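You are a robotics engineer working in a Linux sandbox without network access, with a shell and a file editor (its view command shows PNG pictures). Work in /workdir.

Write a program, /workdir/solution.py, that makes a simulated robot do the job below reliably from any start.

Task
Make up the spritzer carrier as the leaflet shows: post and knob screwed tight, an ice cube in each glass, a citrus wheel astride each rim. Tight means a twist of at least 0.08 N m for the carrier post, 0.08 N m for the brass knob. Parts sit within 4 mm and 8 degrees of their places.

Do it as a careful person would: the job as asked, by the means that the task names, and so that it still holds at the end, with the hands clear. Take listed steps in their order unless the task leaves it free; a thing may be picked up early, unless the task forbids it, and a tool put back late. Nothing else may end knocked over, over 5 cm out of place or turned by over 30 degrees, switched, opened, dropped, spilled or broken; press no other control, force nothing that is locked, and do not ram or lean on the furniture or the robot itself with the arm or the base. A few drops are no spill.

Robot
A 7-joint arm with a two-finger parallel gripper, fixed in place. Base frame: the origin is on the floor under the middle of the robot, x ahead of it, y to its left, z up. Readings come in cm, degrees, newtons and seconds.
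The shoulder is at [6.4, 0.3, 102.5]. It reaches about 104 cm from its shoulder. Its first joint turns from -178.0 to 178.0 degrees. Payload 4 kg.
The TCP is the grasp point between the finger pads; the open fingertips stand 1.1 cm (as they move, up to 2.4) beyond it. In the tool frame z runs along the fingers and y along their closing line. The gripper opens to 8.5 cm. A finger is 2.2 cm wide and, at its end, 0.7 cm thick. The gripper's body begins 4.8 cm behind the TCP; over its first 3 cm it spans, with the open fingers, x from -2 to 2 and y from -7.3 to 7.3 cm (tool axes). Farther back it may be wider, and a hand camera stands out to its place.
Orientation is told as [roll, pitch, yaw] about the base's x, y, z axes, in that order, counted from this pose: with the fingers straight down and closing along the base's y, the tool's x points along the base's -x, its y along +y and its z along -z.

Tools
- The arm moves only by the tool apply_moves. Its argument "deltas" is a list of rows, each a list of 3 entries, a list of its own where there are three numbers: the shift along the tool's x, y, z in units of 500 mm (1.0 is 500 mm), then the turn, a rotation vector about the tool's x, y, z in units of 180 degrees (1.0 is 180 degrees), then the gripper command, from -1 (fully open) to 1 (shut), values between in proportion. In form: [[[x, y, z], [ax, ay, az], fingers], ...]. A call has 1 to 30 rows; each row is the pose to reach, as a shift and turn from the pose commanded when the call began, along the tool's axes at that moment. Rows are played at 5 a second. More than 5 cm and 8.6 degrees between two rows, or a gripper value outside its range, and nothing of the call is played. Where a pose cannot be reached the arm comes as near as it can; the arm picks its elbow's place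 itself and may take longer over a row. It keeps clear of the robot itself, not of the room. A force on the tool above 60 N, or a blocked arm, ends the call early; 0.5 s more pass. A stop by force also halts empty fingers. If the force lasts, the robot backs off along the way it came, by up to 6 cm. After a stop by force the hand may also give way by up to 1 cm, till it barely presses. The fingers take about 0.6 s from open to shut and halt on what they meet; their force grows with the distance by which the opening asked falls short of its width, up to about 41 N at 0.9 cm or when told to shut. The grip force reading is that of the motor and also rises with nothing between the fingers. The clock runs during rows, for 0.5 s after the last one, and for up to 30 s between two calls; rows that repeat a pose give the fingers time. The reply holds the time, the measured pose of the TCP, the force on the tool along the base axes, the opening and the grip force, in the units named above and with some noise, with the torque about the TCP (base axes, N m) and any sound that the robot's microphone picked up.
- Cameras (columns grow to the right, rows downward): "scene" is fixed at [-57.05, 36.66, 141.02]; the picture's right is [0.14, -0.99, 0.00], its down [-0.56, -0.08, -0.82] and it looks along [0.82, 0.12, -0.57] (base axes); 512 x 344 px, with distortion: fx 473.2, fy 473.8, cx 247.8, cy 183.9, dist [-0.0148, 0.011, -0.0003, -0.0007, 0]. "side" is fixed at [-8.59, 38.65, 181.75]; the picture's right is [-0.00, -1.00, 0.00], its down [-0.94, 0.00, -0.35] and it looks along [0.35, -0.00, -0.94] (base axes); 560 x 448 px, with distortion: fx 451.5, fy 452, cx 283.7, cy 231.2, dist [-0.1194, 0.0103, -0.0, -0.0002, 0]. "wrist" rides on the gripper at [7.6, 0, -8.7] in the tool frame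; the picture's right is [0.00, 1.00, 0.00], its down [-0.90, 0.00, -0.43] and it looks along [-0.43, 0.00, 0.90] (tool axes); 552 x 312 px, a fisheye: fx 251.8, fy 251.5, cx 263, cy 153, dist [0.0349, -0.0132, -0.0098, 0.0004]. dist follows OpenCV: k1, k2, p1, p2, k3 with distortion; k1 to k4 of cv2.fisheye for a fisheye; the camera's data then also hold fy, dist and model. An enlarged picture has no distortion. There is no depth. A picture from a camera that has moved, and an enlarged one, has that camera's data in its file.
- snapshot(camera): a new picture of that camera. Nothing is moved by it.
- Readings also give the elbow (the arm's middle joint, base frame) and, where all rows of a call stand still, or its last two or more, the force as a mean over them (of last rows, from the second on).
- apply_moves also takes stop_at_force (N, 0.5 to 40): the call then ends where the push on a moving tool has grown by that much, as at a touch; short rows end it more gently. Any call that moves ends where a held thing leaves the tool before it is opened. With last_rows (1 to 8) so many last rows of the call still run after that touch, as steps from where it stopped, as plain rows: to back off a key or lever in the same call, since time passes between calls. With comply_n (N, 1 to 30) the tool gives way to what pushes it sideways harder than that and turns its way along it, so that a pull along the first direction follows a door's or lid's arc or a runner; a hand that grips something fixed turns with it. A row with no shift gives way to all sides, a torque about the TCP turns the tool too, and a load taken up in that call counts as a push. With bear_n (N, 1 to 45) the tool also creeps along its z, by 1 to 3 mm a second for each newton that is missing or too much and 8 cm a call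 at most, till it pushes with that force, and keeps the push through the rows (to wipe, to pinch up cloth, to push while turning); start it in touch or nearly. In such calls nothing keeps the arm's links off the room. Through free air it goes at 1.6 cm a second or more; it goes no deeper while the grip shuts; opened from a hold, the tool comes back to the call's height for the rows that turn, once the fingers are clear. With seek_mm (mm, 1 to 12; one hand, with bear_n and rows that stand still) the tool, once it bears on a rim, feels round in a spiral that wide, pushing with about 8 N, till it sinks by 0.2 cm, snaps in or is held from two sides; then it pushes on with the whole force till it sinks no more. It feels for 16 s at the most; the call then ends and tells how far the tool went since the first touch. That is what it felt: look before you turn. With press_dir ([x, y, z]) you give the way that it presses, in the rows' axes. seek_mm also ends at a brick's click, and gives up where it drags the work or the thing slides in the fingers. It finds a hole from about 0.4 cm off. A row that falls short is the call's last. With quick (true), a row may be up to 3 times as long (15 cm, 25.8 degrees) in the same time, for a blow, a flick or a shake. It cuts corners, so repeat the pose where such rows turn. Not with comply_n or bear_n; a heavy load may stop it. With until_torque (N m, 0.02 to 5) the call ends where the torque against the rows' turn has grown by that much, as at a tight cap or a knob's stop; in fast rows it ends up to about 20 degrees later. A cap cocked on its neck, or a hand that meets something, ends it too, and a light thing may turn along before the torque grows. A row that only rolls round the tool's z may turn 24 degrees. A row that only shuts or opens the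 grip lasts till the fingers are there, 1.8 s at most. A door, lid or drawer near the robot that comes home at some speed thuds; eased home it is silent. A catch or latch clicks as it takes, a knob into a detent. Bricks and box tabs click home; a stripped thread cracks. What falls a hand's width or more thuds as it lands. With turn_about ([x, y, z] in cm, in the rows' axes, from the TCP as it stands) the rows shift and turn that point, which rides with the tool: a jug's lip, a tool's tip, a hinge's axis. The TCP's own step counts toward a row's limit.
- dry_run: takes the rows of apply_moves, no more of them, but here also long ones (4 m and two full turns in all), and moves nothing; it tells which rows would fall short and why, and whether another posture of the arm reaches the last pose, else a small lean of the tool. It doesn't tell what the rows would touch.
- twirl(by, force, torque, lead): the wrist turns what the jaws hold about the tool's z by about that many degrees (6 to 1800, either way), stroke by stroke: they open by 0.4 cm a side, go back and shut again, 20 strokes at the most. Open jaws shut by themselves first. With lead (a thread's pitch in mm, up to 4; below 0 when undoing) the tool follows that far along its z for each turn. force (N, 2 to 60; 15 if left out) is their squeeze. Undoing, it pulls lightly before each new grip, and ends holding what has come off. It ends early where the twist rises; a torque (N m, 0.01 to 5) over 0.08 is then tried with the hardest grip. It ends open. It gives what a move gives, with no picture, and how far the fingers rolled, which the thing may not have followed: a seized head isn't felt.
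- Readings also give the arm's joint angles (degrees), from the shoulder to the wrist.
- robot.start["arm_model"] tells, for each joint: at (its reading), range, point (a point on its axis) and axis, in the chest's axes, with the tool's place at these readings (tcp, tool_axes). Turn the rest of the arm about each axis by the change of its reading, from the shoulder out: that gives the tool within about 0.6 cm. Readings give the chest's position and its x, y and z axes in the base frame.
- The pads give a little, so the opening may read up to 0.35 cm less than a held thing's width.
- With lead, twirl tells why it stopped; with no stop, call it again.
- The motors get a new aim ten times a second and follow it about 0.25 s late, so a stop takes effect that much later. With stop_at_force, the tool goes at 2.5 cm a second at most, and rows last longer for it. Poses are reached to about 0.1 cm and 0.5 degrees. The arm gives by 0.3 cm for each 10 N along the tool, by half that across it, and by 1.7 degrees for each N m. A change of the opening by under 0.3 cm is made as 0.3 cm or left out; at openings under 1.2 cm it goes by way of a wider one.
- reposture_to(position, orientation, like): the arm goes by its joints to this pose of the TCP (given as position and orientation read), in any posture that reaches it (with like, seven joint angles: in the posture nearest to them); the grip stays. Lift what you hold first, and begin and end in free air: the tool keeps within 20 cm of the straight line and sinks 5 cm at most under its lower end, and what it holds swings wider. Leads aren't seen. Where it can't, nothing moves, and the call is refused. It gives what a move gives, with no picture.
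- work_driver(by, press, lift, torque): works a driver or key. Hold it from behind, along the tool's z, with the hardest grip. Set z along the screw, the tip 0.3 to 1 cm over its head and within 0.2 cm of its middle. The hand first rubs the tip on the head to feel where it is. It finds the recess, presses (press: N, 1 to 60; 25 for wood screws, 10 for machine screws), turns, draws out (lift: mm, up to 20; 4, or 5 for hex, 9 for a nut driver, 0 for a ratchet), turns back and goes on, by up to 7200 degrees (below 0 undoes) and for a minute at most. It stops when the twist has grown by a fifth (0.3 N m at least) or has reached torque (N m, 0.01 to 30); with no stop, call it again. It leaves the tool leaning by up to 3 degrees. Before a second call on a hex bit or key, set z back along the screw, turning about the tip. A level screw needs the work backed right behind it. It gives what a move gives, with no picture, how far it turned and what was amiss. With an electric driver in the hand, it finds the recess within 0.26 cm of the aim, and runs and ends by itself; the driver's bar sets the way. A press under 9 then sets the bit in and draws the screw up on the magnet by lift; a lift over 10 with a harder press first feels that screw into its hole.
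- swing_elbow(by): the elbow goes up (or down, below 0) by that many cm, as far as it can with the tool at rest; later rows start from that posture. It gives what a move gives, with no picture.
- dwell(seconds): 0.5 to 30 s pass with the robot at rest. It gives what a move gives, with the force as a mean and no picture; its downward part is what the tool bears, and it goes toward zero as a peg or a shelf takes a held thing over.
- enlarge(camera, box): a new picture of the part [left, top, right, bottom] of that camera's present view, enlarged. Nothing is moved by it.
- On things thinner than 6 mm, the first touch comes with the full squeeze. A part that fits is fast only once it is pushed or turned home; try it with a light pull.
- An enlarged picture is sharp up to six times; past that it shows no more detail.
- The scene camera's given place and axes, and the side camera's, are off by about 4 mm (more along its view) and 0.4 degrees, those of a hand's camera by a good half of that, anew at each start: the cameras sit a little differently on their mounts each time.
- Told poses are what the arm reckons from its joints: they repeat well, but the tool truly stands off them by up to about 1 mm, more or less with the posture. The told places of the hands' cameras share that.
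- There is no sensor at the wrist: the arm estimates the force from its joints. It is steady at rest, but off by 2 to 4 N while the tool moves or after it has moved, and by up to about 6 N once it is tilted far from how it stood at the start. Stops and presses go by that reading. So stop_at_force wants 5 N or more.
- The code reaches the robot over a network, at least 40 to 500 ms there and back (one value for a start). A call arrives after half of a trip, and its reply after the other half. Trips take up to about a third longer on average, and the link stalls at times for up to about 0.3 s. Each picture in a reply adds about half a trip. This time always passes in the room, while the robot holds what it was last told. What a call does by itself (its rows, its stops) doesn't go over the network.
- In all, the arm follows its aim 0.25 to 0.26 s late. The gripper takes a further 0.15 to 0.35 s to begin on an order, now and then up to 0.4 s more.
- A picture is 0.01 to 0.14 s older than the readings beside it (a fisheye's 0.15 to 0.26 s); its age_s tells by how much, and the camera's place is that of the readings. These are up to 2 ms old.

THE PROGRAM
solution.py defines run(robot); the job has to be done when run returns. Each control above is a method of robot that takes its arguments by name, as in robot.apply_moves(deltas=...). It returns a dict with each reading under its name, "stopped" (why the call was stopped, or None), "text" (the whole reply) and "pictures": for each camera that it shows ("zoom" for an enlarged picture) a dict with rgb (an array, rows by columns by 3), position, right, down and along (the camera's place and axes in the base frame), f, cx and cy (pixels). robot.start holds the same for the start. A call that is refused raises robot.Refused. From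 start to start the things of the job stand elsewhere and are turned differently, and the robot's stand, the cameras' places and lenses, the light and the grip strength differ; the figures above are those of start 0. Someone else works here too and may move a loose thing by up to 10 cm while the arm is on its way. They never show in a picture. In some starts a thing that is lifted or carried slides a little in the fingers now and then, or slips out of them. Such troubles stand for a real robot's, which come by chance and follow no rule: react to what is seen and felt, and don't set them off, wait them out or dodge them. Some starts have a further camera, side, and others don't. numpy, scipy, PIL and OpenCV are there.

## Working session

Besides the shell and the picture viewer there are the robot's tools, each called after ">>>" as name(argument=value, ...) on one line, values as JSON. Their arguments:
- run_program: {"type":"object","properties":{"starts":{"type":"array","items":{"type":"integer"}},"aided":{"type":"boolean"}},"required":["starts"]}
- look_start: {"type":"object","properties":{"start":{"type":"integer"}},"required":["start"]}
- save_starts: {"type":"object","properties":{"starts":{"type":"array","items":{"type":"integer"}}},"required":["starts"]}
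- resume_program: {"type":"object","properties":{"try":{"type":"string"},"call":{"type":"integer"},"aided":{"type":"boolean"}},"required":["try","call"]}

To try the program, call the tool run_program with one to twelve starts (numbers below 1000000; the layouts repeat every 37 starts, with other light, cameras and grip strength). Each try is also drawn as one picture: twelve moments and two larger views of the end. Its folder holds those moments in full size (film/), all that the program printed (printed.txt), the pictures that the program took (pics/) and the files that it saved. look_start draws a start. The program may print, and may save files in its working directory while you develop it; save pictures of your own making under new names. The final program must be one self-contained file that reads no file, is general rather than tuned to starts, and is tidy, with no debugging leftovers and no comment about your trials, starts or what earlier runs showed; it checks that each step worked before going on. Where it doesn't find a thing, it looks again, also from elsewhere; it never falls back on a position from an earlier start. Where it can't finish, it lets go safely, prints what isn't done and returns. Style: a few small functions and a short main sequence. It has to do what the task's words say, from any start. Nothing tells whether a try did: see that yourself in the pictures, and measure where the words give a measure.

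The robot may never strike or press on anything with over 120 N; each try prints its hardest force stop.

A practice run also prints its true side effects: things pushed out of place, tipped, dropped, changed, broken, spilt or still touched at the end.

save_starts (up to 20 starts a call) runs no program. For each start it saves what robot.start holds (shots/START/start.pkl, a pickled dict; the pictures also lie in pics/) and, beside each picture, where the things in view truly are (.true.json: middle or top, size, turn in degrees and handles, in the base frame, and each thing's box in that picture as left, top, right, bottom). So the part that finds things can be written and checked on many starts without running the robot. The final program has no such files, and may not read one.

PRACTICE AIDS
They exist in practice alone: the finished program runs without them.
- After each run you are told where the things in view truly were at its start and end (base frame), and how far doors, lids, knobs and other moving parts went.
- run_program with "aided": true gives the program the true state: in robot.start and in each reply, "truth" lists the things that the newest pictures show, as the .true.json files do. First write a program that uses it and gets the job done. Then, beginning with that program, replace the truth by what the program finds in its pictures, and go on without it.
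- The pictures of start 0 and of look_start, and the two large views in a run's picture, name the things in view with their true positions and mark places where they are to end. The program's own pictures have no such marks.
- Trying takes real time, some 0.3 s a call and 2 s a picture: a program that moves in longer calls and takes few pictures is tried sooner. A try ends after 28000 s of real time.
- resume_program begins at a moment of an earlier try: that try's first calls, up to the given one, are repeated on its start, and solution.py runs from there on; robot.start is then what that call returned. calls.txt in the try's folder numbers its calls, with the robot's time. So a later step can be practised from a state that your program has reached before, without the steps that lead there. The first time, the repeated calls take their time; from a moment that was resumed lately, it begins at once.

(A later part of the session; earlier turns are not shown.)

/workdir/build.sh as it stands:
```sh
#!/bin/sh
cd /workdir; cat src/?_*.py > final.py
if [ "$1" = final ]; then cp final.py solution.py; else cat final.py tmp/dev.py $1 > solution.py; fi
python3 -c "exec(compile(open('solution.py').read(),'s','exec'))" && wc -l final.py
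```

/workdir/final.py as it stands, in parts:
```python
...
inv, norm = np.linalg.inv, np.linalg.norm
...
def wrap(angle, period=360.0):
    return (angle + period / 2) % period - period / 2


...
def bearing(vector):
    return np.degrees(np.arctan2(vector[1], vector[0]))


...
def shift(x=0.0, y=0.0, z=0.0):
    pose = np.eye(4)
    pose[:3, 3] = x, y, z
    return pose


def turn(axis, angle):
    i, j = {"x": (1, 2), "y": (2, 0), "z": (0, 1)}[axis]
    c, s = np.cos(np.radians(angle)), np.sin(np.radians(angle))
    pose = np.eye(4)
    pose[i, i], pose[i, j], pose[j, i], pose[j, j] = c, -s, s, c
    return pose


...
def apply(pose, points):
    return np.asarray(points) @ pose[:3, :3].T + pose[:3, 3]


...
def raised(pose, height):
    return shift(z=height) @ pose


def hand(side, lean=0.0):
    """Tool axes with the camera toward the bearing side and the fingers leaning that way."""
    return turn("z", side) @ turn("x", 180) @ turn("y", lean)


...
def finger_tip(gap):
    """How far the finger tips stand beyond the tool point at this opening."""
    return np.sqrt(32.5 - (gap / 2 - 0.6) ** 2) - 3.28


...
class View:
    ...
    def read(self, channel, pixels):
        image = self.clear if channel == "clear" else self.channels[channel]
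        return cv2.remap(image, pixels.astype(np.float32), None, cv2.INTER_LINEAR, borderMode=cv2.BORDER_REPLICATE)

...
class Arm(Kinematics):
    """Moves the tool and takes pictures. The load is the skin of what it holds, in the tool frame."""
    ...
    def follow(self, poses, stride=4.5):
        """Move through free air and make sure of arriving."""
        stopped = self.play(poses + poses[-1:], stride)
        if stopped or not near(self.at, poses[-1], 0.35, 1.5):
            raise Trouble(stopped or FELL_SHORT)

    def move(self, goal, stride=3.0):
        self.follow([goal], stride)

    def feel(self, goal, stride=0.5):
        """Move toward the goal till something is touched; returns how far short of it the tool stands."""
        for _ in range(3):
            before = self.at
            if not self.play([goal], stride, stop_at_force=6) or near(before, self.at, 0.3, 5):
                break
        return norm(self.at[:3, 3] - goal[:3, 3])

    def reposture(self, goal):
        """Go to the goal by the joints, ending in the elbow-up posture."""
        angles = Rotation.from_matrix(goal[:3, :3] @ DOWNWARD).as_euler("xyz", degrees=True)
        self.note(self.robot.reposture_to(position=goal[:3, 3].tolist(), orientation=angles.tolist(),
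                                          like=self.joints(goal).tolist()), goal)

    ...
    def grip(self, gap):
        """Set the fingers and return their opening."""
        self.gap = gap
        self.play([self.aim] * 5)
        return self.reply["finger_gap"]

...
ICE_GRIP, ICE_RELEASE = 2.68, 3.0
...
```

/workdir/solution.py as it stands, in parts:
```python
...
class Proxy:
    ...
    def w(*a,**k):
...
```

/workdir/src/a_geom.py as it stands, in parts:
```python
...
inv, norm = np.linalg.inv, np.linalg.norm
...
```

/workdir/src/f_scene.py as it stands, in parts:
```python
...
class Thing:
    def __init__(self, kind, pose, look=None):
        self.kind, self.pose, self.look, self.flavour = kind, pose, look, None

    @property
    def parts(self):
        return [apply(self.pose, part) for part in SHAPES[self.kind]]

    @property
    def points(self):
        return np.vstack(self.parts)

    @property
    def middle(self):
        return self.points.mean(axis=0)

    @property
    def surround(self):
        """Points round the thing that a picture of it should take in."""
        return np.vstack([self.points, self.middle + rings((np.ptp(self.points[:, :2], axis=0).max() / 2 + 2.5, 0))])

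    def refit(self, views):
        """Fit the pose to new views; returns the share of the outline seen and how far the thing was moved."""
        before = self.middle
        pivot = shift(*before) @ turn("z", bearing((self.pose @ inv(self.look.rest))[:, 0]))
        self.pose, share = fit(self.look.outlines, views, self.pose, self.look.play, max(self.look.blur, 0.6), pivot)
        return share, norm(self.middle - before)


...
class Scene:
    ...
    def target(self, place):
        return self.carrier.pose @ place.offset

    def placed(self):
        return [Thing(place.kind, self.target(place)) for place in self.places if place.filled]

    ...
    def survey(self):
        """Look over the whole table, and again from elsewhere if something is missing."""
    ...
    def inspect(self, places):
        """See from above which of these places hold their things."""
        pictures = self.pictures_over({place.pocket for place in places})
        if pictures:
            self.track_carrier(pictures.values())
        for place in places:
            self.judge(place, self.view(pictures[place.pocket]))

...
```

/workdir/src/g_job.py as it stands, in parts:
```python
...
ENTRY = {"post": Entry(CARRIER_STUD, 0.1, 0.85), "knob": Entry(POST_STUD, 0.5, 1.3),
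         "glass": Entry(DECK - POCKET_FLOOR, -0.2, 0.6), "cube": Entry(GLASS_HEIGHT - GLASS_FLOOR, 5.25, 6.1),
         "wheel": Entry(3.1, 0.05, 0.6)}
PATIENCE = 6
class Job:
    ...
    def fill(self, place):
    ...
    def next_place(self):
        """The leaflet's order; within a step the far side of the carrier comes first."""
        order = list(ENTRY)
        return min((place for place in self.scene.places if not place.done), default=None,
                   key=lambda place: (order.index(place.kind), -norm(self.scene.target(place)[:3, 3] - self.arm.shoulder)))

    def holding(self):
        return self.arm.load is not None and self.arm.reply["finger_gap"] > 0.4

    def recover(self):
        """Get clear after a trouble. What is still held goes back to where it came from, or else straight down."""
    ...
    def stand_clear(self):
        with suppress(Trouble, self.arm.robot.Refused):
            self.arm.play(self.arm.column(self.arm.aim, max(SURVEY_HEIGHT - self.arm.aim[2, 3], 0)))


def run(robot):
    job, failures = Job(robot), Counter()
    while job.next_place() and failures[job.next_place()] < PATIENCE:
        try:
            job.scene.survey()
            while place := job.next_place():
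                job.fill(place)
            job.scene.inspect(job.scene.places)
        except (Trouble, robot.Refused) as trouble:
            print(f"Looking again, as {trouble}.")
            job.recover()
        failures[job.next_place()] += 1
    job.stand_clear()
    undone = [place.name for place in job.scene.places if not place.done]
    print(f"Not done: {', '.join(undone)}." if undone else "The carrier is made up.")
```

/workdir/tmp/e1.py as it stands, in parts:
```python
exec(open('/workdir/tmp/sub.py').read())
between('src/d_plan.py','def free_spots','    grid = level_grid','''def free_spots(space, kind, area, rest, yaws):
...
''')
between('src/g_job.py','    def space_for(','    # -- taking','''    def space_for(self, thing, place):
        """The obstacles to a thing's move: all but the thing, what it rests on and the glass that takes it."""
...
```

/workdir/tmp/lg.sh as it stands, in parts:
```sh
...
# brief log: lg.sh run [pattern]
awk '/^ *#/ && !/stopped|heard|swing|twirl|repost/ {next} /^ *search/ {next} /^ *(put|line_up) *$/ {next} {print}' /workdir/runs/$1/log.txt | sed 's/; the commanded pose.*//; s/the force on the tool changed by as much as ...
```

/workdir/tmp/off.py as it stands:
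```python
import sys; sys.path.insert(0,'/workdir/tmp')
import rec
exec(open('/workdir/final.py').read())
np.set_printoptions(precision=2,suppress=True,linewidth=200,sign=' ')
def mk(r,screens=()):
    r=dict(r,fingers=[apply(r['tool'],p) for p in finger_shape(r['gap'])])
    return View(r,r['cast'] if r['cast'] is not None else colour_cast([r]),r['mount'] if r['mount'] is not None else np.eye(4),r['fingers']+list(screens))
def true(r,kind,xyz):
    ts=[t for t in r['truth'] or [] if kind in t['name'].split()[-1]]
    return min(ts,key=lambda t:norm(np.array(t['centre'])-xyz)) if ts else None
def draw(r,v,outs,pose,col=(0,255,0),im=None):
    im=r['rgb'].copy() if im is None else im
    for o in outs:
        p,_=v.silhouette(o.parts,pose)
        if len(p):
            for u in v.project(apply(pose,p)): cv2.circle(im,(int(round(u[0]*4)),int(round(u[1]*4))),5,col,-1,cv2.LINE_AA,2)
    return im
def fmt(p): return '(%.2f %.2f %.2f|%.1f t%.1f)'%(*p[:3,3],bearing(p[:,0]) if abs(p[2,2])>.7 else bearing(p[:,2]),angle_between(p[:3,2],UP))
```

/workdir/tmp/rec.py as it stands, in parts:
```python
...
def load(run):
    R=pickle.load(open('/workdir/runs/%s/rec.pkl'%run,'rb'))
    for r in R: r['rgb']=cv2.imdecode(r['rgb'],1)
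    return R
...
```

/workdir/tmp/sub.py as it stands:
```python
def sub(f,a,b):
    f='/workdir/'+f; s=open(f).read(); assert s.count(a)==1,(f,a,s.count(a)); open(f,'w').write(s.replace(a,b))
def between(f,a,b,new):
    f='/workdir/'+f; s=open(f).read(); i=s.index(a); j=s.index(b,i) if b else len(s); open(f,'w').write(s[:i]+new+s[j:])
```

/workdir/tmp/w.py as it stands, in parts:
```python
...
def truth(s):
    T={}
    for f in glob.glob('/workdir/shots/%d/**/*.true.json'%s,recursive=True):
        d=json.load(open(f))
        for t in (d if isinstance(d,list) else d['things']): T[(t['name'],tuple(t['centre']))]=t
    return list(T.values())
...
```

>>> run_program(starts=[38,45,48,50])

```text
start 38: the program ran to its end; ended at 0 s after 0 calls; force stops 0; side effects: none; picture: runs/033_start38/film.png
truly, at the start (base frame, cm): spritzer carrier middle [42.8, 54.9, 76.0], turned 38.0 degrees; spritzer glass middle [23.5, 45.1, 78.2], turned -132.0 degrees; berry ice cube middle [46.9, 22.7, 75.9], turned -54.0 degrees; lime wheel middle [58.4, 43.8, 76.9], turned 49.0 degrees; spritzer glass middle [11.1, 59.1, 78.2], turned 6.0 degrees; berry ice cube middle [50.9, 18.3, 75.9], turned -50.0 degrees; lemon wheel middle [62.3, 40.4, 76.9], turned 49.0 degrees; spritzer glass middle [24.5, 61.0, 78.2], turned 19.0 degrees; berry ice cube middle [51.4, 26.8, 75.9], turned -46.0 degrees; lime wheel middle [66.3, 37.0, 76.9], turned 49.0 degrees; spritzer glass middle [22.3, 78.5, 78.2], turned -22.0 degrees; berry ice cube middle [55.4, 22.3, 75.9], turned -42.0 degrees; lemon wheel middle [70.2, 33.6, 76.9], turned 49.0 degrees; carrier post middle [15.9, 69.5, 75.4], turned 121.0 degrees; brass knob middle [34.1, 77.0, 75.6], turned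 -172.0 degrees; ice dish middle [51.1, 22.5, 74.6], turned -48.0 degrees
truly, at the end (base frame, cm): spritzer carrier middle [42.8, 54.9, 76.0], turned 38.0 degrees; spritzer glass middle [23.5, 45.1, 78.2], turned -132.0 degrees; berry ice cube middle [46.9, 22.7, 75.9], turned -54.0 degrees; lime wheel middle [58.4, 43.8, 76.9], turned 49.0 degrees; spritzer glass middle [11.1, 59.1, 78.2], turned 6.0 degrees; berry ice cube middle [50.9, 18.3, 75.9], turned -50.0 degrees; lemon wheel middle [62.3, 40.4, 76.9], turned 49.0 degrees; spritzer glass middle [24.5, 61.0, 78.2], turned 19.0 degrees; berry ice cube middle [51.4, 26.8, 75.9], turned -46.0 degrees; lime wheel middle [66.3, 37.0, 76.9], turned 49.0 degrees; spritzer glass middle [22.3, 78.5, 78.2], turned -22.0 degrees; berry ice cube middle [55.4, 22.3, 75.9], turned -42.0 degrees; lemon wheel middle [70.2, 33.6, 76.9], turned 49.0 degrees; carrier post middle [15.9, 69.5, 75.4], turned 121.0 degrees; brass knob middle [34.1, 77.0, 75.6], turned -172.0 degrees; ice dish middle [51.1, 22.5, 74.6], turned -48.0 degrees
0 filled 0 s AttributeError: 'NoneType' object has no attribute 'pose' []

start 45: the program ran to its end; ended at 0 s after 0 calls; force stops 0; side effects: none; picture: runs/033_start45/film.png
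truly, at the start (base frame, cm): spritzer carrier middle [42.3, 36.8, 76.0], turned -57.0 degrees; spritzer glass middle [13.2, 43.4, 78.2], turned -23.0 degrees; berry ice cube middle [45.4, 9.8, 75.9], turned -49.0 degrees; lime wheel middle [57.7, 21.8, 76.9], turned 54.0 degrees; spritzer glass middle [27.9, 48.6, 78.2], turned 146.0 degrees; berry ice cube middle [49.7, 5.7, 75.9], turned -45.0 degrees; lemon wheel middle [61.9, 18.8, 76.9], turned 54.0 degrees; spritzer glass middle [23.7, 68.0, 78.2], turned 45.0 degrees; berry ice cube middle [49.5, 14.1, 75.9], turned -41.0 degrees; lime wheel middle [66.1, 15.7, 76.9], turned 54.0 degrees; spritzer glass middle [16.8, 57.7, 78.2], turned 143.0 degrees; berry ice cube middle [53.9, 10.0, 75.9], turned -37.0 degrees; lemon wheel middle [70.2, 12.6, 76.9], turned 54.0 degrees; carrier post middle [20.3, 39.2, 75.4], turned -129.0 degrees; brass knob middle [38.0, 58.6, 75.6], turned -173.0 degrees; ice dish middle [49.6, 9.9, 74.6], turned -43.0 degrees
truly, at the end (base frame, cm): spritzer carrier middle [42.3, 36.8, 76.0], turned -57.0 degrees; spritzer glass middle [13.2, 43.4, 78.2], turned -23.0 degrees; berry ice cube middle [45.4, 9.8, 75.9], turned -49.0 degrees; lime wheel middle [57.7, 21.8, 76.9], turned 54.0 degrees; spritzer glass middle [27.9, 48.6, 78.2], turned 146.0 degrees; berry ice cube middle [49.7, 5.7, 75.9], turned -45.0 degrees; lemon wheel middle [61.9, 18.8, 76.9], turned 54.0 degrees; spritzer glass middle [23.7, 68.0, 78.2], turned 45.0 degrees; berry ice cube middle [49.5, 14.1, 75.9], turned -41.0 degrees; lime wheel middle [66.1, 15.7, 76.9], turned 54.0 degrees; spritzer glass middle [16.8, 57.7, 78.2], turned 143.0 degrees; berry ice cube middle [53.9, 10.0, 75.9], turned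 -37.0 degrees; lemon wheel middle [70.2, 12.6, 76.9], turned 54.0 degrees; carrier post middle [20.3, 39.2, 75.4], turned -129.0 degrees; brass knob middle [38.0, 58.6, 75.6], turned -173.0 degrees; ice dish middle [49.6, 9.9, 74.6], turned -43.0 degrees
0 filled 0 s AttributeError: 'NoneType' object has no attribute 'pose' []

start 48: the program ran to its end; ended at 0 s after 0 calls; force stops 0; side effects: none; picture: runs/033_start48/film.png
truly, at the start (base frame, cm): spritzer carrier middle [42.2, 38.1, 76.0], turned -153.0 degrees; spritzer glass middle [28.7, 58.5, 78.2], turned 8.0 degrees; berry ice cube middle [48.4, 15.7, 75.9], turned -54.0 degrees; lime wheel middle [64.9, 35.0, 76.9], turned 16.0 degrees; spritzer glass middle [18.2, 45.4, 78.2], turned -162.0 degrees; berry ice cube middle [52.5, 11.2, 75.9], turned -50.0 degrees; lemon wheel middle [66.4, 30.0, 76.9], turned 16.0 degrees; spritzer glass middle [14.9, 70.7, 78.2], turned -147.0 degrees; berry ice cube middle [52.9, 19.7, 75.9], turned -46.0 degrees; lime wheel middle [67.8, 25.0, 76.9], turned 16.0 degrees; spritzer glass middle [8.2, 53.3, 78.2], turned -96.0 degrees; berry ice cube middle [56.9, 15.3, 75.9], turned -42.0 degrees; lemon wheel middle [69.3, 20.0, 76.9], turned 16.0 degrees; carrier post middle [41.6, 61.6, 75.4], turned 91.0 degrees; brass knob middle [35.6, 75.0, 75.6], turned -120.0 degrees; ice dish middle [52.7, 15.5, 74.6], turned -48.0 degrees
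truly, at the end (base frame, cm): spritzer carrier middle [42.2, 38.1, 76.0], turned -153.0 degrees; spritzer glass middle [28.7, 58.5, 78.2], turned 8.0 degrees; berry ice cube middle [48.4, 15.7, 75.9], turned -54.0 degrees; lime wheel middle [64.9, 35.0, 76.9], turned 16.0 degrees; spritzer glass middle [18.2, 45.4, 78.2], turned -162.0 degrees; berry ice cube middle [52.5, 11.2, 75.9], turned -50.0 degrees; lemon wheel middle [66.4, 30.0, 76.9], turned 16.0 degrees; spritzer glass middle [14.9, 70.7, 78.2], turned -147.0 degrees; berry ice cube middle [52.9, 19.7, 75.9], turned -46.0 degrees; lime wheel middle [67.8, 25.0, 76.9], turned 16.0 degrees; spritzer glass middle [8.2, 53.3, 78.2], turned -96.0 degrees; berry ice cube middle [56.9, 15.3, 75.9], turned -42.0 degrees; lemon wheel middle [69.3, 20.0, 76.9], turned 16.0 degrees; carrier post middle [41.6, 61.6, 75.4], turned 91.0 degrees; brass knob middle [35.6, 75.0, 75.6], turned -120.0 degrees; ice dish middle [52.7, 15.5, 74.6], turned -48.0 degrees
0 filled 0 s AttributeError: 'NoneType' object has no attribute 'pose' []

start 50: the program ran to its end; ended at 0 s after 0 calls; force stops 0; side effects: none; picture: runs/033_start50/film.png
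truly, at the start (base frame, cm): spritzer carrier middle [31.9, 43.7, 76.0], turned 118.0 degrees; spritzer glass middle [12.8, 53.1, 78.2], turned 94.0 degrees; berry ice cube middle [41.7, 21.7, 75.9], turned -48.0 degrees; lime wheel middle [51.9, 34.8, 76.9], turned 55.0 degrees; spritzer glass middle [2.2, 69.8, 78.2], turned -161.0 degrees; berry ice cube middle [46.2, 17.7, 75.9], turned -44.0 degrees; lemon wheel middle [56.2, 31.9, 76.9], turned 55.0 degrees; spritzer glass middle [41.1, 59.8, 78.2], turned 90.0 degrees; berry ice cube middle [45.7, 26.1, 75.9], turned -40.0 degrees; lime wheel middle [60.5, 28.9, 76.9], turned 55.0 degrees; spritzer glass middle [33.0, 70.4, 78.2], turned 31.0 degrees; berry ice cube middle [50.2, 22.1, 75.9], turned -36.0 degrees; lemon wheel middle [64.8, 25.9, 76.9], turned 55.0 degrees; carrier post middle [52.3, 49.2, 75.4], turned 53.0 degrees; brass knob middle [24.1, 84.2, 75.6], turned -46.0 degrees; ice dish middle [45.9, 21.9, 74.6], turned -42.0 degrees
truly, at the end (base frame, cm): spritzer carrier middle [31.9, 43.7, 76.0], turned 118.0 degrees; spritzer glass middle [12.8, 53.1, 78.2], turned 94.0 degrees; berry ice cube middle [41.7, 21.7, 75.9], turned -48.0 degrees; lime wheel middle [51.9, 34.8, 76.9], turned 55.0 degrees; spritzer glass middle [2.2, 69.8, 78.2], turned -161.0 degrees; berry ice cube middle [46.2, 17.7, 75.9], turned -44.0 degrees; lemon wheel middle [56.2, 31.9, 76.9], turned 55.0 degrees; spritzer glass middle [41.1, 59.8, 78.2], turned 90.0 degrees; berry ice cube middle [45.7, 26.1, 75.9], turned -40.0 degrees; lime wheel middle [60.5, 28.9, 76.9], turned 55.0 degrees; spritzer glass middle [33.0, 70.4, 78.2], turned 31.0 degrees; berry ice cube middle [50.2, 22.1, 75.9], turned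 -36.0 degrees; lemon wheel middle [64.8, 25.9, 76.9], turned 55.0 degrees; carrier post middle [52.3, 49.2, 75.4], turned 53.0 degrees; brass knob middle [24.1, 84.2, 75.6], turned -46.0 degrees; ice dish middle [45.9, 21.9, 74.6], turned -42.0 degrees
0 filled 0 s AttributeError: 'NoneType' object has no attribute 'pose' []
```

```bash
cd /workdir && cat > /tmp/ed.py <<'EOF'
exec(open('/workdir/tmp/sub.py').read())
between('src/g_job.py','def run(robot):',None,'''def run(robot):
    job, setbacks = Job(robot), Counter()
    scene = job.scene
    while scene.undone() and setbacks[len(scene.undone())] < PATIENCE:
        try:
            scene.survey()
            while scene.undone():
                job.fill(job.next_place())
            scene.inspect(scene.places)
        except (Trouble, robot.Refused) as trouble:
            print(f"Looking again: {trouble}.")
            job.recover()
        setbacks[len(scene.undone())] += 1
    job.stand_clear()
    undone = ", ".join(place.name for place in scene.undone())
    print(f"Not done: {undone}." if undone else "The carrier is made up.")
''')
between('src/g_job.py','        order = list(ENTRY)','    def holding','''        scene, order = self.scene, list(ENTRY)
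        return min(scene.undone(), key=lambda p: (order.index(p.kind), -norm(scene.target(p)[:3, 3] - self.arm.shoulder)))

''')
sub('src/f_scene.py','''
    @property
    def done(self):
        return self.filled and self.fast
''','')
sub('src/f_scene.py','''    def placed(self):''','''    def undone(self):
        return [place for place in self.places if not (place.filled and place.fast)]

    def placed(self):''')
EOF
python3 /tmp/ed.py && ./build.sh
```

```text
1345 final.py
```

>>> run_program(starts=[38,45])

```text
start 38: the program ran to its end; ended at 997 s after 330 calls; force stops 0; side effects: none; picture: runs/034_start38/film.png
truly, at the start (base frame, cm): spritzer carrier middle [42.8, 54.9, 76.0], turned 38.0 degrees; spritzer glass middle [23.5, 45.1, 78.2], turned -132.0 degrees; berry ice cube middle [46.9, 22.7, 75.9], turned -54.0 degrees; lime wheel middle [58.4, 43.8, 76.9], turned 49.0 degrees; spritzer glass middle [11.1, 59.1, 78.2], turned 6.0 degrees; berry ice cube middle [50.9, 18.3, 75.9], turned -50.0 degrees; lemon wheel middle [62.3, 40.4, 76.9], turned 49.0 degrees; spritzer glass middle [24.5, 61.0, 78.2], turned 19.0 degrees; berry ice cube middle [51.4, 26.8, 75.9], turned -46.0 degrees; lime wheel middle [66.3, 37.0, 76.9], turned 49.0 degrees; spritzer glass middle [22.3, 78.5, 78.2], turned -22.0 degrees; berry ice cube middle [55.4, 22.3, 75.9], turned -42.0 degrees; lemon wheel middle [70.2, 33.6, 76.9], turned 49.0 degrees; carrier post middle [15.9, 69.5, 75.4], turned 121.0 degrees; brass knob middle [34.1, 77.0, 75.6], turned -172.0 degrees; ice dish middle [51.1, 22.5, 74.6], turned -48.0 degrees
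truly, at the end (base frame, cm): spritzer carrier middle [42.5, 55.0, 76.0], turned 36.0 degrees; spritzer glass middle [43.8, 62.5, 79.4], turned -96.0 degrees; berry ice cube middle [34.9, 56.0, 77.5], turned -159.0 degrees; lime wheel middle [40.9, 44.7, 83.0], turned 81.0 degrees; spritzer glass middle [50.1, 53.8, 79.4], turned 43.0 degrees; berry ice cube middle [50.3, 53.7, 77.5], turned -141.0 degrees; lemon wheel middle [52.9, 53.4, 83.0], turned -9.0 degrees; spritzer glass middle [35.1, 56.2, 79.4], turned 55.0 degrees; berry ice cube middle [41.6, 46.9, 77.5], turned 33.0 degrees; lime wheel middle [44.1, 65.2, 83.0], turned 82.0 degrees; spritzer glass middle [41.3, 47.5, 79.4], turned 13.0 degrees; berry ice cube middle [43.8, 62.4, 77.5], turned -80.0 degrees; lemon wheel middle [32.4, 56.6, 83.0], turned 171.0 degrees; carrier post middle [42.5, 55.0, 83.6], turned -95.0 degrees; brass knob middle [42.5, 55.0, 91.0], turned -114.0 degrees; leaflet middle [65.0, 65.8, 87.3], turned -48.0 degrees
14 filled 373 s  [] c 0.15/-25 c 0.26/-14 c 0.61/-2 c 0.20/4 w 0.12/1 w 0.07/0 w 0.03/0 w 0.16/-0

start 45: the program ran to its end; ended at 1063 s after 410 calls; force stops 0; side effects: none; picture: runs/034_start45/film.png
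truly, at the start (base frame, cm): spritzer carrier middle [42.3, 36.8, 76.0], turned -57.0 degrees; spritzer glass middle [13.2, 43.4, 78.2], turned -23.0 degrees; berry ice cube middle [45.4, 9.8, 75.9], turned -49.0 degrees; lime wheel middle [57.7, 21.8, 76.9], turned 54.0 degrees; spritzer glass middle [27.9, 48.6, 78.2], turned 146.0 degrees; berry ice cube middle [49.7, 5.7, 75.9], turned -45.0 degrees; lemon wheel middle [61.9, 18.8, 76.9], turned 54.0 degrees; spritzer glass middle [23.7, 68.0, 78.2], turned 45.0 degrees; berry ice cube middle [49.5, 14.1, 75.9], turned -41.0 degrees; lime wheel middle [66.1, 15.7, 76.9], turned 54.0 degrees; spritzer glass middle [16.8, 57.7, 78.2], turned 143.0 degrees; berry ice cube middle [53.9, 10.0, 75.9], turned -37.0 degrees; lemon wheel middle [70.2, 12.6, 76.9], turned 54.0 degrees; carrier post middle [20.3, 39.2, 75.4], turned -129.0 degrees; brass knob middle [38.0, 58.6, 75.6], turned -173.0 degrees; ice dish middle [49.6, 9.9, 74.6], turned -43.0 degrees
truly, at the end (base frame, cm): spritzer carrier middle [42.3, 36.8, 76.0], turned -60.0 degrees; spritzer glass middle [49.7, 34.9, 79.4], turned 97.0 degrees; berry ice cube middle [40.3, 29.5, 77.5], turned 30.0 degrees; lime wheel middle [52.2, 34.0, 83.0], turned -16.0 degrees; spritzer glass middle [44.4, 44.1, 79.4], turned 177.0 degrees; berry ice cube middle [34.9, 38.8, 77.5], turned -61.0 degrees; lemon wheel middle [45.0, 46.8, 83.0], turned 75.0 degrees; spritzer glass middle [40.3, 29.4, 79.4], turned 165.0 degrees; berry ice cube middle [49.5, 34.7, 77.5], turned -150.0 degrees; lime wheel middle [32.4, 39.6, 83.0], turned 165.0 degrees; spritzer glass middle [35.0, 38.8, 79.4], turned 168.0 degrees; berry ice cube middle [44.3, 44.2, 77.5],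 turned 28.0 degrees; lemon wheel middle [39.6, 26.8, 83.0], turned -105.0 degrees; carrier post middle [42.3, 36.8, 83.6], turned -112.0 degrees; brass knob middle [42.3, 36.8, 91.0], turned -52.0 degrees; leaflet middle [64.2, 54.4, 87.3], turned -45.0 degrees
14 filled 424 s  ['post:put the post does not go into its place', 'glass:sight the glass is no longer where it was'] c 0.10/-1 c 0.12/1 c 0.13/1 c 0.15/-2 w 0.13/-0 w 0.10/0 w 0.09/-0 w 0.15/0
```

```bash
cd /workdir && f(){ sed 's/; the commanded pose.*//; s/the force on the tool changed by as much as was asked/touch/; s/{[^}]*}//; s/  */ /g; s/ t [0-9.]* r[0-9]*//; s/ q[-0-9,]* / /' | cut -c1-150; }; for r in 034_start38 034_start45; do awk '/==== cube/{p=1} /==== l/{p=0} p' runs/$r/log.txt | awk '/====|take|judge/{print} /measure_held/{q=1} q{print} /lower/{q=2} q==2&&/#/{q=0}' | f; done
```

```text
fill ==== cube (43.79 62.52 76.10|35.9 t0.0)
 take cube (55.42 22.36 74.50|48.4 t0.0) cost 2.5 (2.35, 0.45, 2.8, 4.2, 5, 0.4166666666666667, True, 0)
 -> measure_held q0.93 [ 43.82 62.5 87.52] vs plan [-0.02 0.02 0.05 0.19 0.13 -0.04] 
 #194 apply_m 3 [43.66, 62.42, 88.65] F [0.6, 0.1, 0.0] gap 2.72 1.8 
 #195 apply_m 15 [43.7, 62.41, 85.69] F [0.8, 0.0, 1.0] gap 2.72 1.6 
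 -> lower 5.28
 #196 apply_m 5 [43.7, 62.41, 85.71] F [0.9, -0.2, 1.1] gap 3.04 0.2 
 -> judge cube True q0.89 off [ -0.09 -0.1 0. 0. 0. -24.85] 
fill ==== cube (50.19 53.78 76.10|35.8 t0.0)
 take cube (50.97 18.34 74.50|40.4 t0.0) cost 0.7 (2.35, 0.45, 2.8, 4.2, 0, 0.0, True, 0)
 -> measure_held q0.94 [ 50.26 53.73 87.5 ] vs plan [ 0.02 0.02 0.26 -0.12 0.24 0.25] 
 #211 apply_m 3 [50.29, 53.73, 88.85] F [-0.5, 0.1, -0.1] gap 2.75 1.5 
 #212 apply_m 15 [50.21, 53.74, 85.87] F [0.1, -0.2, -0.2] gap 2.75 1.8 
 -> lower 5.25
 #213 apply_m 5 [50.18, 53.79, 85.89] F [0.8, 1.0, 0.9] gap 3.04 0.1 
 -> judge cube True q0.89 off [ 0.1 -0.09 0. 0. 0. 2.6 ] 
fill ==== cube (35.09 56.21 76.10|35.9 t0.0)
 take cube (46.95 22.76 74.50|35.9 t0.0) cost 0.3 (2.35, 0.45, 2.8, 4.2, 0, 0.0, True, 0)
 -> measure_held q0.94 [ 35.11 56.27 87.51] vs plan [ 0. -0.01 0.09 -0.09 0.18 -0.04] 
 #228 apply_m 3 [35.11, 56.19, 88.63] F [0.1, 0.1, 0.4] gap 2.75 1.2 
 #229 apply_m 15 [35.07, 56.24, 85.66] F [0.9, 0.0, 0.3] gap 2.75 1.0 
 -> lower 5.20
 #230 apply_m 5 [35.07, 56.23, 85.67] F [0.9, 0.0, 0.5] gap 3.04 0.1 
 -> judge cube True q0.89 off [ -0.2 -0.04 0. 0. 0. -13.92] 
fill ==== cube (41.38 47.41 76.10|35.8 t0.0)
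 take cube (51.37 26.79 74.50|43.9 t0.0) cost 0.3 (2.35, 0.45, 2.8, 4.2, 0, 0.0, True, 0)
 -> measure_held q0.94 [ 41.47 47.36 87.44] vs plan [-0.02 -0.01 0.09 0. -0.11 -0. ] 
 #246 apply_m 3 [41.37, 47.45, 88.62] F [1.1, -0.2, -0.3] gap 2.75 1.2 
 #247 apply_m 15 [41.37, 47.43, 85.7] F [0.1, 0.4, -0.4] gap 2.75 1.4 
 -> lower 5.24
 #248 apply_m 5 [41.37, 47.43, 85.73] F [0.0, 0.4, -0.4] gap 3.04 0.0 
 -> judge cube True q0.89 off [-0.09 -0.62 0. 0. 0. -2.44] 
fill ==== cube (44.25 44.11 76.10|119.8 t0.0)
 take cube (53.80 10.04 74.50|52.6 t0.0) cost 1.0 (2.35, 0.45, 2.8, 4.2, 0, 0.0, True, 0)
 -> measure_held q0.93 [ 44.21 44.04 87.55] vs plan [-0.07 -0.05 0.01 0.04 0.03 -0.22] 
 #276 apply_m 3 [44.23, 44.16, 88.65] F [0.8, -1.4, 0.5] gap 2.72 1.9 
 #277 apply_m 15 [44.26, 44.22, 85.66] F [0.4, -0.6, 0.0] gap 2.72 1.7 
 -> lower 5.29
 #278 apply_m 5 [44.25, 44.21, 85.65] F [0.5, -0.7, 0.2] gap 3.04 0.1 
 -> judge cube True q0.89 off [ 0.04 -0.04 0. 0. 0. -1.57] 
fill ==== cube (49.57 34.71 76.10|119.8 t0.0)
 take cube (49.43 14.16 74.50|48.7 t0.0) cost 0.3 (2.35, 0.45, 2.8, 4.2, 0, 0.0, True, 0)
 -> measure_held q0.94 [ 49.57 34.71 87.58] vs plan [ 0.03 -0.02 0.01 0.01 0.25 -0.03] 
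 #293 apply_m 3 [49.56, 34.71, 88.55] F [1.1, -1.5, -0.6] gap 2.76 1.5 
 #294 apply_m 15 [49.46, 34.75, 85.6] F [0.4, 0.3, 0.0] gap 2.76 1.5 
 -> lower 5.23
 #295 apply_m 5 [49.53, 34.78, 85.63] F [1.9, -0.8, -0.2] gap 3.04 0.1 
 -> judge cube True q0.89 off [ 0.02 0.15 0. 0. 0. 0.23] 
fill ==== cube (34.89 38.77 76.10|119.6 t0.0)
 take cube (49.67 5.68 74.50|44.9 t0.0) cost 0.3 (2.35, 0.45, 2.8, 4.2, 0, 0.0, True, 0)
 -> measure_held q0.94 [ 34.85 38.69 87.52] vs plan [ 0.02 -0.04 0.11 0.03 0.08 -0.22] 
 #310 apply_m 3 [34.91, 38.75, 88.65] F [0.3, 0.0, 1.2] gap 2.76 1.1 
 #311 apply_m 15 [34.88, 38.75, 85.73] F [1.5, -0.8, 0.5] gap 2.76 0.9 
 -> lower 5.26
 #312 apply_m 5 [34.89, 38.75, 85.73] F [1.9, -1.0, 0.7] gap 3.04 0.1 
 -> judge cube True q0.89 off [ 0.03 0.04 0. 0. 0. -0.99] 
fill ==== cube (40.22 29.36 76.10|119.7 t0.0)
 take cube (45.31 9.77 74.50|40.3 t0.0) cost 0.3 (2.35, 0.45, 2.8, 4.2, 0, 0.0, True, 0)
 -> measure_held q0.89 [ 40.23 29.3 87.58] vs plan [-0.01 -0.03 0.08 0.03 0.05 0.18] 
 #327 apply_m 3 [40.26, 29.4, 88.63] F [0.6, -0.6, -0.5] gap 2.76 1.4 
 #328 apply_m 15 [40.32, 29.39, 85.72] F [0.6, -0.5, 0.2] gap 2.76 1.3 
 -> lower 5.28
 #329 apply_m 5 [40.32, 29.39, 85.72] F [0.6, -0.4, 0.3] gap 3.04 0.1 
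 -> judge cube True q0.89 off [-0.01 -0.06 0. 0. 0. 0.3 ] 
```

```bash
cd /workdir && f(){ sed 's/; the commanded pose.*//; s/the force on the tool changed by as much as was asked/touch/; s/{[^}]*}//; s/  */ /g; s/ t [0-9.]* r[0-9]*//; s/ q[-0-9,]* / /' | cut -c1-170; }; awk '/==== post/{p=1} /==== knob/{p=0} p' runs/034_start45/log.txt | grep -v 'pic\|search' | f | head -90; cat tmp/x2.py
```

```text
fill ==== post (42.24 36.74 76.80|123.4 t0.0)
 take post (24.53 44.41 75.63|-129.0 t91.4) cost 4.6 (6.5, 0.5, 1.76, 2.8600000000000003, -90, 0, True, 0)
 #24 apply_m 19 [23.22, 36.79, 98.31] F [0.4, -0.3, -0.2] gap 8.52 0.1 
 #25 apply_m 6 [23.15, 36.79, 85.67] F [0.7, -0.9, -0.9] gap 8.52 0.1 
 -> sight 0.97 [ 20.08 38.93 75.39] 
 #27 apply_m 2 [22.86, 37.19, 84.22] F [-0.5, -0.6, -0.4] gap 2.8 0.1 
 #28 apply_m 15 [20.91, 38.85, 77.17] F [-0.6, -0.6, -0.1] gap 2.8 0.1 
 #29 apply_m 5 [20.91, 38.89, 77.18] F [0.2, 0.1, 1.1] gap 1.8 24.2 
 #30 apply_m 7 [20.92, 38.91, 81.44] F [-0.7, -0.3, -0.9] gap 1.8 24.7 
 set_aside 
 #31 apply_m 22 [66.83, 28.7, 90.34] F [-0.4, 0.6, -0.5] gap 1.8 25.2 
 #32 apply_m 5 [66.88, 28.79, 81.37] F [-1.0, -0.5, -0.4] gap 1.8 24.3 
 -> measure_held q0.84 [ 66.49 29.19 79.37] vs plan [-0.03 -0.01 0.09 -0.19 -0.92 0. ] 
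 #34 apply_m 14 [66.91, 28.76, 77.33] F [0.6, -0.9, 0.5] gap 1.8 25.1 
 #35 apply_m 5 [66.91, 28.72, 77.26] F [1.5, -0.3, 1.2] gap 2.88 0.1 
 #36 apply_m 7 [66.9, 28.78, 86.31] F [-0.5, -0.3, -0.2] gap 2.88 0.0 
 take post (71.56 24.18 75.50|135.5 t91.0) cost 2.1 (6.5, 0.5, 1.76, 2.8600000000000003, -42, 0, True, 0)
 #37 apply_m 14 [61.01, 34.56, 97.04] F [0.0, -2.8, 0.7] gap 8.52 0.0 
 #38 swing_e [61.02, 34.55, 97.01] F [0.6, -1.2, 1.8] gap 8.52 0.1 ['out of reach, approached as far as the arm can: row 1']
 #39 apply_m 7 [61.03, 34.56, 82.5] F [-0.3, -0.8, 0.9] gap 8.52 0.1 
 -> sight 0.97 [ 66.14 28.53 75.37] 
 #41 apply_m 2 [61.47, 33.23, 81.5] F [-0.8, -1.2, 0.7] gap 2.8 0.0 
 #42 apply_m 16 [65.51, 29.21, 76.64] F [0.8, -1.4, 0.9] gap 2.8 0.1 
 #43 apply_m 5 [65.52, 29.21, 76.65] F [0.8, -2.0, 1.2] gap 1.76 25.0 
 #44 apply_m 7 [65.48, 29.2, 80.9] F [0.4, -0.8, -1.7] gap 1.76 24.7 
 put 
 line_up 
 #45 apply_m 30 [41.92, 37.33, 92.25] F [0.9, -1.5, -1.1] gap 1.76 24.7 
 #46 apply_m 2 [41.01, 37.33, 92.4] F [-0.7, -1.3, -0.2] gap 1.76 24.4 
 #47 apply_m 3 [41.07, 37.25, 88.31] F [-1.3, -1.8, -0.3] gap 1.76 24.4 
 -> track_carrier q0.98 (42.24 36.74 74.00|123.4 t0.0)
 -> measure_held q0.70,0.71,0.46,0.40 [ 42.34 36.61 87.2 ] vs plan [ 0.07 -0.01 0.26 0.21 -0.88 0.16] 
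 #50 apply_m 3 [40.89, 37.39, 86.73] F [-0.6, -1.8, -0.2] gap 1.76 25.2 
 #51 apply_m 9 [40.91, 37.41, 85.93] F [0.4, -0.7, 1.8] gap 1.76 24.5 ['stopped in row 8: touch
 #52 apply_m 5 [40.96, 37.36, 85.95] F [-0.5, -1.0, 1.8] gap 1.76 24.3 ['stopped in row 4: touch
 -> lower 0.98
 line_up 
 #53 apply_m 5 [40.99, 37.43, 92.67] F [0.3, -1.8, -1.5] gap 1.76 25.0 
 #54 apply_m 3 [40.91, 37.38, 88.6] F [0.5, -1.6, -0.8] gap 1.76 24.5 
 -> track_carrier q0.71,0.98 (42.21 36.78 74.00|123.4 t0.0)
 -> measure_held q0.71,0.71,0.44,0.39 [ 42.16 36.72 87.46] vs plan [ 0.06 -0.03 0.27 0.26 -0.54 0.11] 
 #57 apply_m 3 [40.96, 37.47, 86.73] F [-0.3, -1.7, -1.0] gap 1.76 24.6 
 #58 apply_m 9 [40.98, 37.51, 85.93] F [0.7, -0.4, 2.6] gap 1.76 24.5 ['stopped in row 7: touch
 #59 apply_m 5 [40.94, 37.51, 85.92] F [0.6, -0.4, 3.1] gap 1.76 24.5 ['stopped in row 4: touch
 -> lower 0.96
 line_up 
 #60 apply_m 5 [41.0, 37.48, 92.62] F [-0.6, -1.2, -0.7] gap 1.76 25.1 
 #61 apply_m 3 [40.96, 37.43, 88.64] F [-0.4, -1.9, -0.8] gap 1.76 24.7 
 -> track_carrier q0.76,0.98 (42.21 36.80 74.00|123.4 t0.0)
 -> measure_held q0.71,0.71,0.44,0.41 [ 42.23 36.75 87.53] vs plan [ 0.02 -0.04 0.26 0.29 -0.32 0.08] 
 #64 apply_m 3 [40.99, 37.46, 86.69] F [-0.5, -1.2, -0.3] gap 1.76 24.1 
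 #65 apply_m 9 [40.95, 37.51, 85.9] F [-0.5, -1.0, 0.8] gap 1.76 24.5 ['stopped in row 8: touch
 #66 apply_m 5 [40.9, 37.53, 85.9] F [-1.0, -0.8, 0.6] gap 1.76 24.5 ['stopped in row 4: touch
 -> lower 0.98
 TROUBLE in put the post does not go into its place
Looking again: the post does not go into its place.
recover 
 #67 apply_m 7 [40.96, 37.5, 94.89] F [-0.2, -1.6, -0.6] gap 1.76 24.8 
 set_aside 
 #68 apply_m 29 [65.39, 29.32, 87.24] F [0.5, -1.6, 0.4] gap 1.76 24.6 
 #69 apply_m 4 [65.34, 29.3, 80.65] F [0.0, -1.0, 0.9] gap 1.76 24.9 
 -> measure_held q0.76,0.94 [ 66.13 28.52 79.18] vs plan [-0.03 -0.02 0.28 0.22 -0.45 0.14] 
 #71 apply_m 14 [65.38, 29.28, 76.8] F [1.3, -1.6, 4.4] gap 1.76 24.9 
 #72 apply_m 5 [65.34, 29.31, 76.61] F [-0.6, -1.1, 0.7] gap 2.88 0.1 
 #73 apply_m 7 [65.34, 29.3, 85.65] F [0.8, -0.6, 0.2] gap 2.88 0.1 
 #74 apply_m 7 [65.39, 29.38, 94.61] F [0.3, -0.7, 1.6] gap 2.88 0.2 
 #75 apply_m 5 [65.38, 29.39, 94.59] F [0.5, -0.8, 1.5] gap 8.52 0.0 
survey 
 #76 apply_m 18 [38.84, 26.32, 109.98] F [1.4, -0.2, 0.5] gap 8.52 0.0 
 #77 repostu [38.88, 26.15, 110.02] F [0.9, -0.6, 0.3] gap 8.52 0.0 
 #78 apply_m 2 [38.9, 26.14, 109.99] F [1.0, -0.6, 0.2] gap 8.52 0.0 
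 #80 apply_m 7 [47.5, 6.19, 109.99] F [0.8, 0.3, -0.3] gap 8.52 0.0 
 #82 apply_m 7 [67.33, 9.17, 109.97] F [-0.7, -0.9, -1.5] gap 8.52 0.2 
 #84 apply_m 7 [59.38, 31.59, 110.01] F [-0.4, -1.6, 0.2] gap 8.52 0.0 
 #86 apply_m 7 [43.72, 49.23, 109.98] F [-0.9, -1.2, -0.6] gap 8.52 0.1 
 #88 apply_m 7 [22.52, 59.76, 110.02] F [-0.1, -0.1, -2.0] gap 8.52 0.1 
 #90 apply_m 7 [21.43, 39.11, 110.0] F [-0.2, -0.7, 0.9] gap 8.52 0.1 
 -> track_carrier q0.98 (42.25 36.76 74.00|123.4 t0.0)
 #92 apply_m 16 [40.38, 37.18, 96.85] F [0.6, -0.2, 0.6] gap 8.52 0.0 
 -> track_carrier q0.96 (42.29 36.74 74.00|123.3 t0.0)
 -> judge post False q0.00 off [-0. -0. 0.4 0. 0. 0. ] 
-> survey mount [-0.14 -0.01 0.14 -0.25 0.12 -0.15] carrier (42.29 36.74 74.00|123.3 t0.0) cube(49.47 14.14 74.50|49.0 t0.0) cube(45.35 9.75 74.50|40.2 t0.0) cube(49.72 5
fill ==== post (42.29 36.74 76.80|123.3 t0.0)
 take post (71.09 23.78 75.63|135.8 t92.3) cost 2.1 (6.5, 0.5, 1.76, 2.8600000000000003, -50, 0, True, 0)
 #94 apply_m 30 [59.41, 33.06, 96.19] F [0.2, -0.9, 0.9] gap 8.52 0.0 
 #95 apply_m 4 [61.14, 33.44, 96.99] F [-0.3, -0.7, 1.3] gap 8.52 0.0 
 #96 swing_e [61.15, 33.44, 97.02] F [0.6, -2.6, 0.1] gap 8.52 0.1 ['out of reach, approached as far as the arm can: row 1']
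 #97 apply_m 7 [61.14, 33.39, 83.38] F [0.0, -0.7, 1.7] gap 8.52 0.1 
 -> sight 0.97 [ 66.07 28.6 75.32] 
 #99 apply_m 2 [62.0, 32.63, 82.39] F [-0.2, 0.3, 1.4] gap 2.84 0.1 
def run(robot):
    import time
    a=Arm(robot)
    def cubes(): return [x for x in robot.snapshot(camera='wrist')['truth'] if 'cube' in x['name']]
    c=[x for x in robot.start['truth'] if 'cube' in x['name']][0]
    home=np.array(c['centre']); side=c['yaw']+90*round((bearing(home)-c['yaw'])/90)
    a.reposture(shift(*home[:2],100)@hand(side))
    a.gap=4.2
    def tool(c,overlap): return shift(*c['centre'][:2],c['centre'][2]+1.4-overlap+finger_tip(2.8))@hand(side+wrap(c['yaw']-side,90))
    a.move(raised(tool(c,1.4),4))
    conds=CONDS; res={k:[] for k in conds}
    for n in range(N):
        for k in conds:
            h,grip,rel,overlap,tilt=k; h+=np.random.uniform(-.1,.1)
            a.gap=4.2; a.move(raised(tool(c,overlap),2)); a.move(tool(c,overlap),1.0); a.grip(grip); f=a.reply['grasp_force']
            g=raised(tool(dict(centre=home,yaw=side),overlap),h)@turn('y',tilt)
            try: a.follow(a.straight(g,1.5)+[g]*2)
            except Trouble:
                a.grip(4.2); c=min(cubes(),key=lambda x:norm(np.array(x['centre'])-home)); continue
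            b=min(cubes(),key=lambda x:norm(np.array(x['centre'])[:2]-home[:2]))
            a.grip(rel)
            c=min(cubes(),key=lambda x:norm(np.array(x['centre'])-home))
            res[k].append('%.0f/%.0f'%(10*norm(np.array(c['centre'])[:2]-b['centre'][:2]),wrap(c['yaw']-b['yaw'],90))+('T' if c['tilt']>5 else ''))
    for k in conds: print(k,len(res[k]),' '.join(r for r in res[k] if int(r.split('/')[0])>1 or abs(int(r.strip('T').split('/')[1]))>4 or 'T' in r))
```

```bash
cd /workdir && for r in runs/0*/log.txt; do awk '/====/{k=$3} /-> lower/{if(k=="post") printf "%s ", $3} END{printf "| "}' $r; done; echo; cat > tmp/x4.py <<'EOF'
def run(robot):
    import time,pickle
    a=Arm(robot); out=open('exp.txt','w',buffering=1)
    def things(k): return [x for x in robot.enlarge(camera='wrist',box=[150,20,400,270])['truth'] if x['name'].endswith(k)]
    T=robot.start['truth']
    g=min([x for x in T if x['name']=='spritzer glass'],key=lambda x:norm(np.array(x['centre'][:2])-GL)); gc=np.array(g['centre'])
    cubes=[x for x in T if 'cube' in x['name']]
    az=bearing(gc-a.shoulder); side=az+SIDE
    def tl(c,lean,back=0): return shift(*c)@hand(side,lean)@shift(z=1.0-finger_tip(5.8)-back)
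    a.reposture(shift(*gc[:2],105)@hand(side))
    for z0,z1 in ((78.25,76.95),(76.9,78.3)):
        c=np.r_[gc[:2],z0]; a.gap=8.5
        a.move(tl(c,45,12)); a.move(tl(c,45),1.5); a.grip(0); a.move(raised(tl(c,45),4),1); a.follow([raised(tl(c,l),4) for l in (30,15,0,-15,-30,-45)])
        c=np.r_[gc[:2],z1]; a.feel(tl(c,-45)); a.grip(8.5); a.move(tl(c,-45,12)); a.move(tl(c,0,14))
        g=min(things('glass'),key=lambda x:norm(np.array(x['centre'])-c)); gc=np.array(g['centre']); print(g,file=out)
    home=np.r_[gc[:2],82.5+1.4]; side=az
    def tool(c,overlap): return shift(*c['centre'][:2],c['centre'][2]+1.4-overlap+finger_tip(2.8))@hand(bearing(c['centre']-a.shoulder)+wrap(c['yaw']-bearing(c['centre']-a.shoulder),90))
    c=None; res={k:[] for k in CONDS}
    for n in range(N):
        for k in CONDS:
            h,rel,overlap,tx,ty=k; h+=np.random.uniform(-.05,.05); a.gap=4.2
            if c is None or c['centre'][2]<80:
                if not cubes: break
                c=cubes.pop(); a.move(raised(a.aim,12)); a.move(raised(tool(c,overlap),20)); a.move(raised(tool(c,overlap),2))
            try:
                a.follow([raised(tool(c,overlap),1.2),tool(c,overlap)],1.5); a.grip(ICE_GRIP); f=a.reply['grasp_force']
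                hand_in_cube=inv(shift(*c['centre'])@hand(bearing(a.aim[:,0])))@a.aim
                off=np.r_[np.random.normal(0,.06,2),h]; yaw=side+np.random.uniform(-40,40)
                goal=shift(*(home+off))@hand(yaw)@turn('x',tx)@turn('y',ty)@hand_in_cube
                if c['centre'][2]<80: a.move(raised(a.aim,3),.75); a.move(raised(a.aim,13))
                else: a.move(raised(a.aim,2),.75)
                a.follow([goal,goal],3); held=(a.at@inv(hand_in_cube))
                a.grip(rel)
            except Trouble as e: print('trouble',e,file=out); a.grip(4.2); held=None
            c=min(things('cube'),key=lambda x:norm(np.array(x['centre'])-home),default=None)
            if held is not None and c:
                d=apply(inv(held),c['centre']); d=(np.array(c['centre'])-held[:3,3])*[1,1,0]@hand(yaw)[:3,:3]
                res[k].append((d[0],d[1],wrap(c['yaw']-yaw,90),c['tilt'],c['centre'][2],f)); print(k,np.round(res[k][-1],2),file=out)
            if c and c['centre'][2]<80 and c['tilt']%90<3: cubes.append(c)
            if n%5==0 and k==CONDS[0]:
                g=min(things('glass'),key=lambda x:norm(np.array(x['centre'])-gc)); home[:2]=g['centre'][:2]
    pickle.dump(res,open('res.pkl','wb'))
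    for k in CONDS:
        r=np.array(res[k]); m=np.median(r[:,:3],axis=0); e=np.c_[norm(r[:,:2]-m[:2],axis=1),abs(r[:,2]-m[2])]
        print(k,len(r),'med',np.round(m,2),' '.join('%.0f/%.0f'%(10*x,y) for x,y in e if x>0.2 or y>5))
GL=np.array([23.5,45.1]); SIDE=0; N=12
CONDS=[(5.25,3.0,0.9,0,0),(5.25,3.0,0.9,0,6),(5.25,3.0,0.9,6,0)]
EOF
cat final.py tmp/x4.py > solution.py; python3 - <<'EOF'
exec(open('/workdir/tmp/w.py').read())
for s in (1,):
    st=pickle.load(open(f'/workdir/shots/{s}/start.pkl','rb')); print([ (t['name'],t['centre']) for t in truth(s)][:30])
EOF
```

```text
| | | | | | | | 0.34 | 0.32 | 0.39 | 0.40 | 0.35 | | 0.38 | | 0.37 | 0.25 | 0.31 | | | | | | | | | | | 0.87 0.71 | 0.98 0.96 0.98 0.35 | 
[('spritzer carrier', [42.8, 54.9, 76.0]), ('spritzer glass', [23.5, 45.1, 78.2]), ('berry ice cube', [46.9, 22.7, 75.9]), ('lime wheel', [58.4, 43.8, 76.9]), ('spritzer glass', [11.1, 59.1, 78.2]), ('berry ice cube', [50.9, 18.3, 75.9]), ('lemon wheel', [62.3, 40.4, 76.9]), ('spritzer glass', [24.5, 61.0, 78.2]), ('berry ice cube', [51.4, 26.8, 75.9]), ('lime wheel', [66.3, 37.0, 76.9]), ('spritzer glass', [22.3, 78.5, 78.2]), ('berry ice cube', [55.4, 22.3, 75.9]), ('lemon wheel', [70.2, 33.6, 76.9]), ('carrier post', [15.9, 69.5, 75.4]), ('brass knob', [34.1, 77.0, 75.6]), ('ice dish', [51.1, 22.5, 74.6])]
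```

```bash
cd /workdir && sed -i 's/SIDE=0;/SIDE=90;/' tmp/x4.py && cat final.py tmp/x4.py > solution.py
```

```text
(no output)
```

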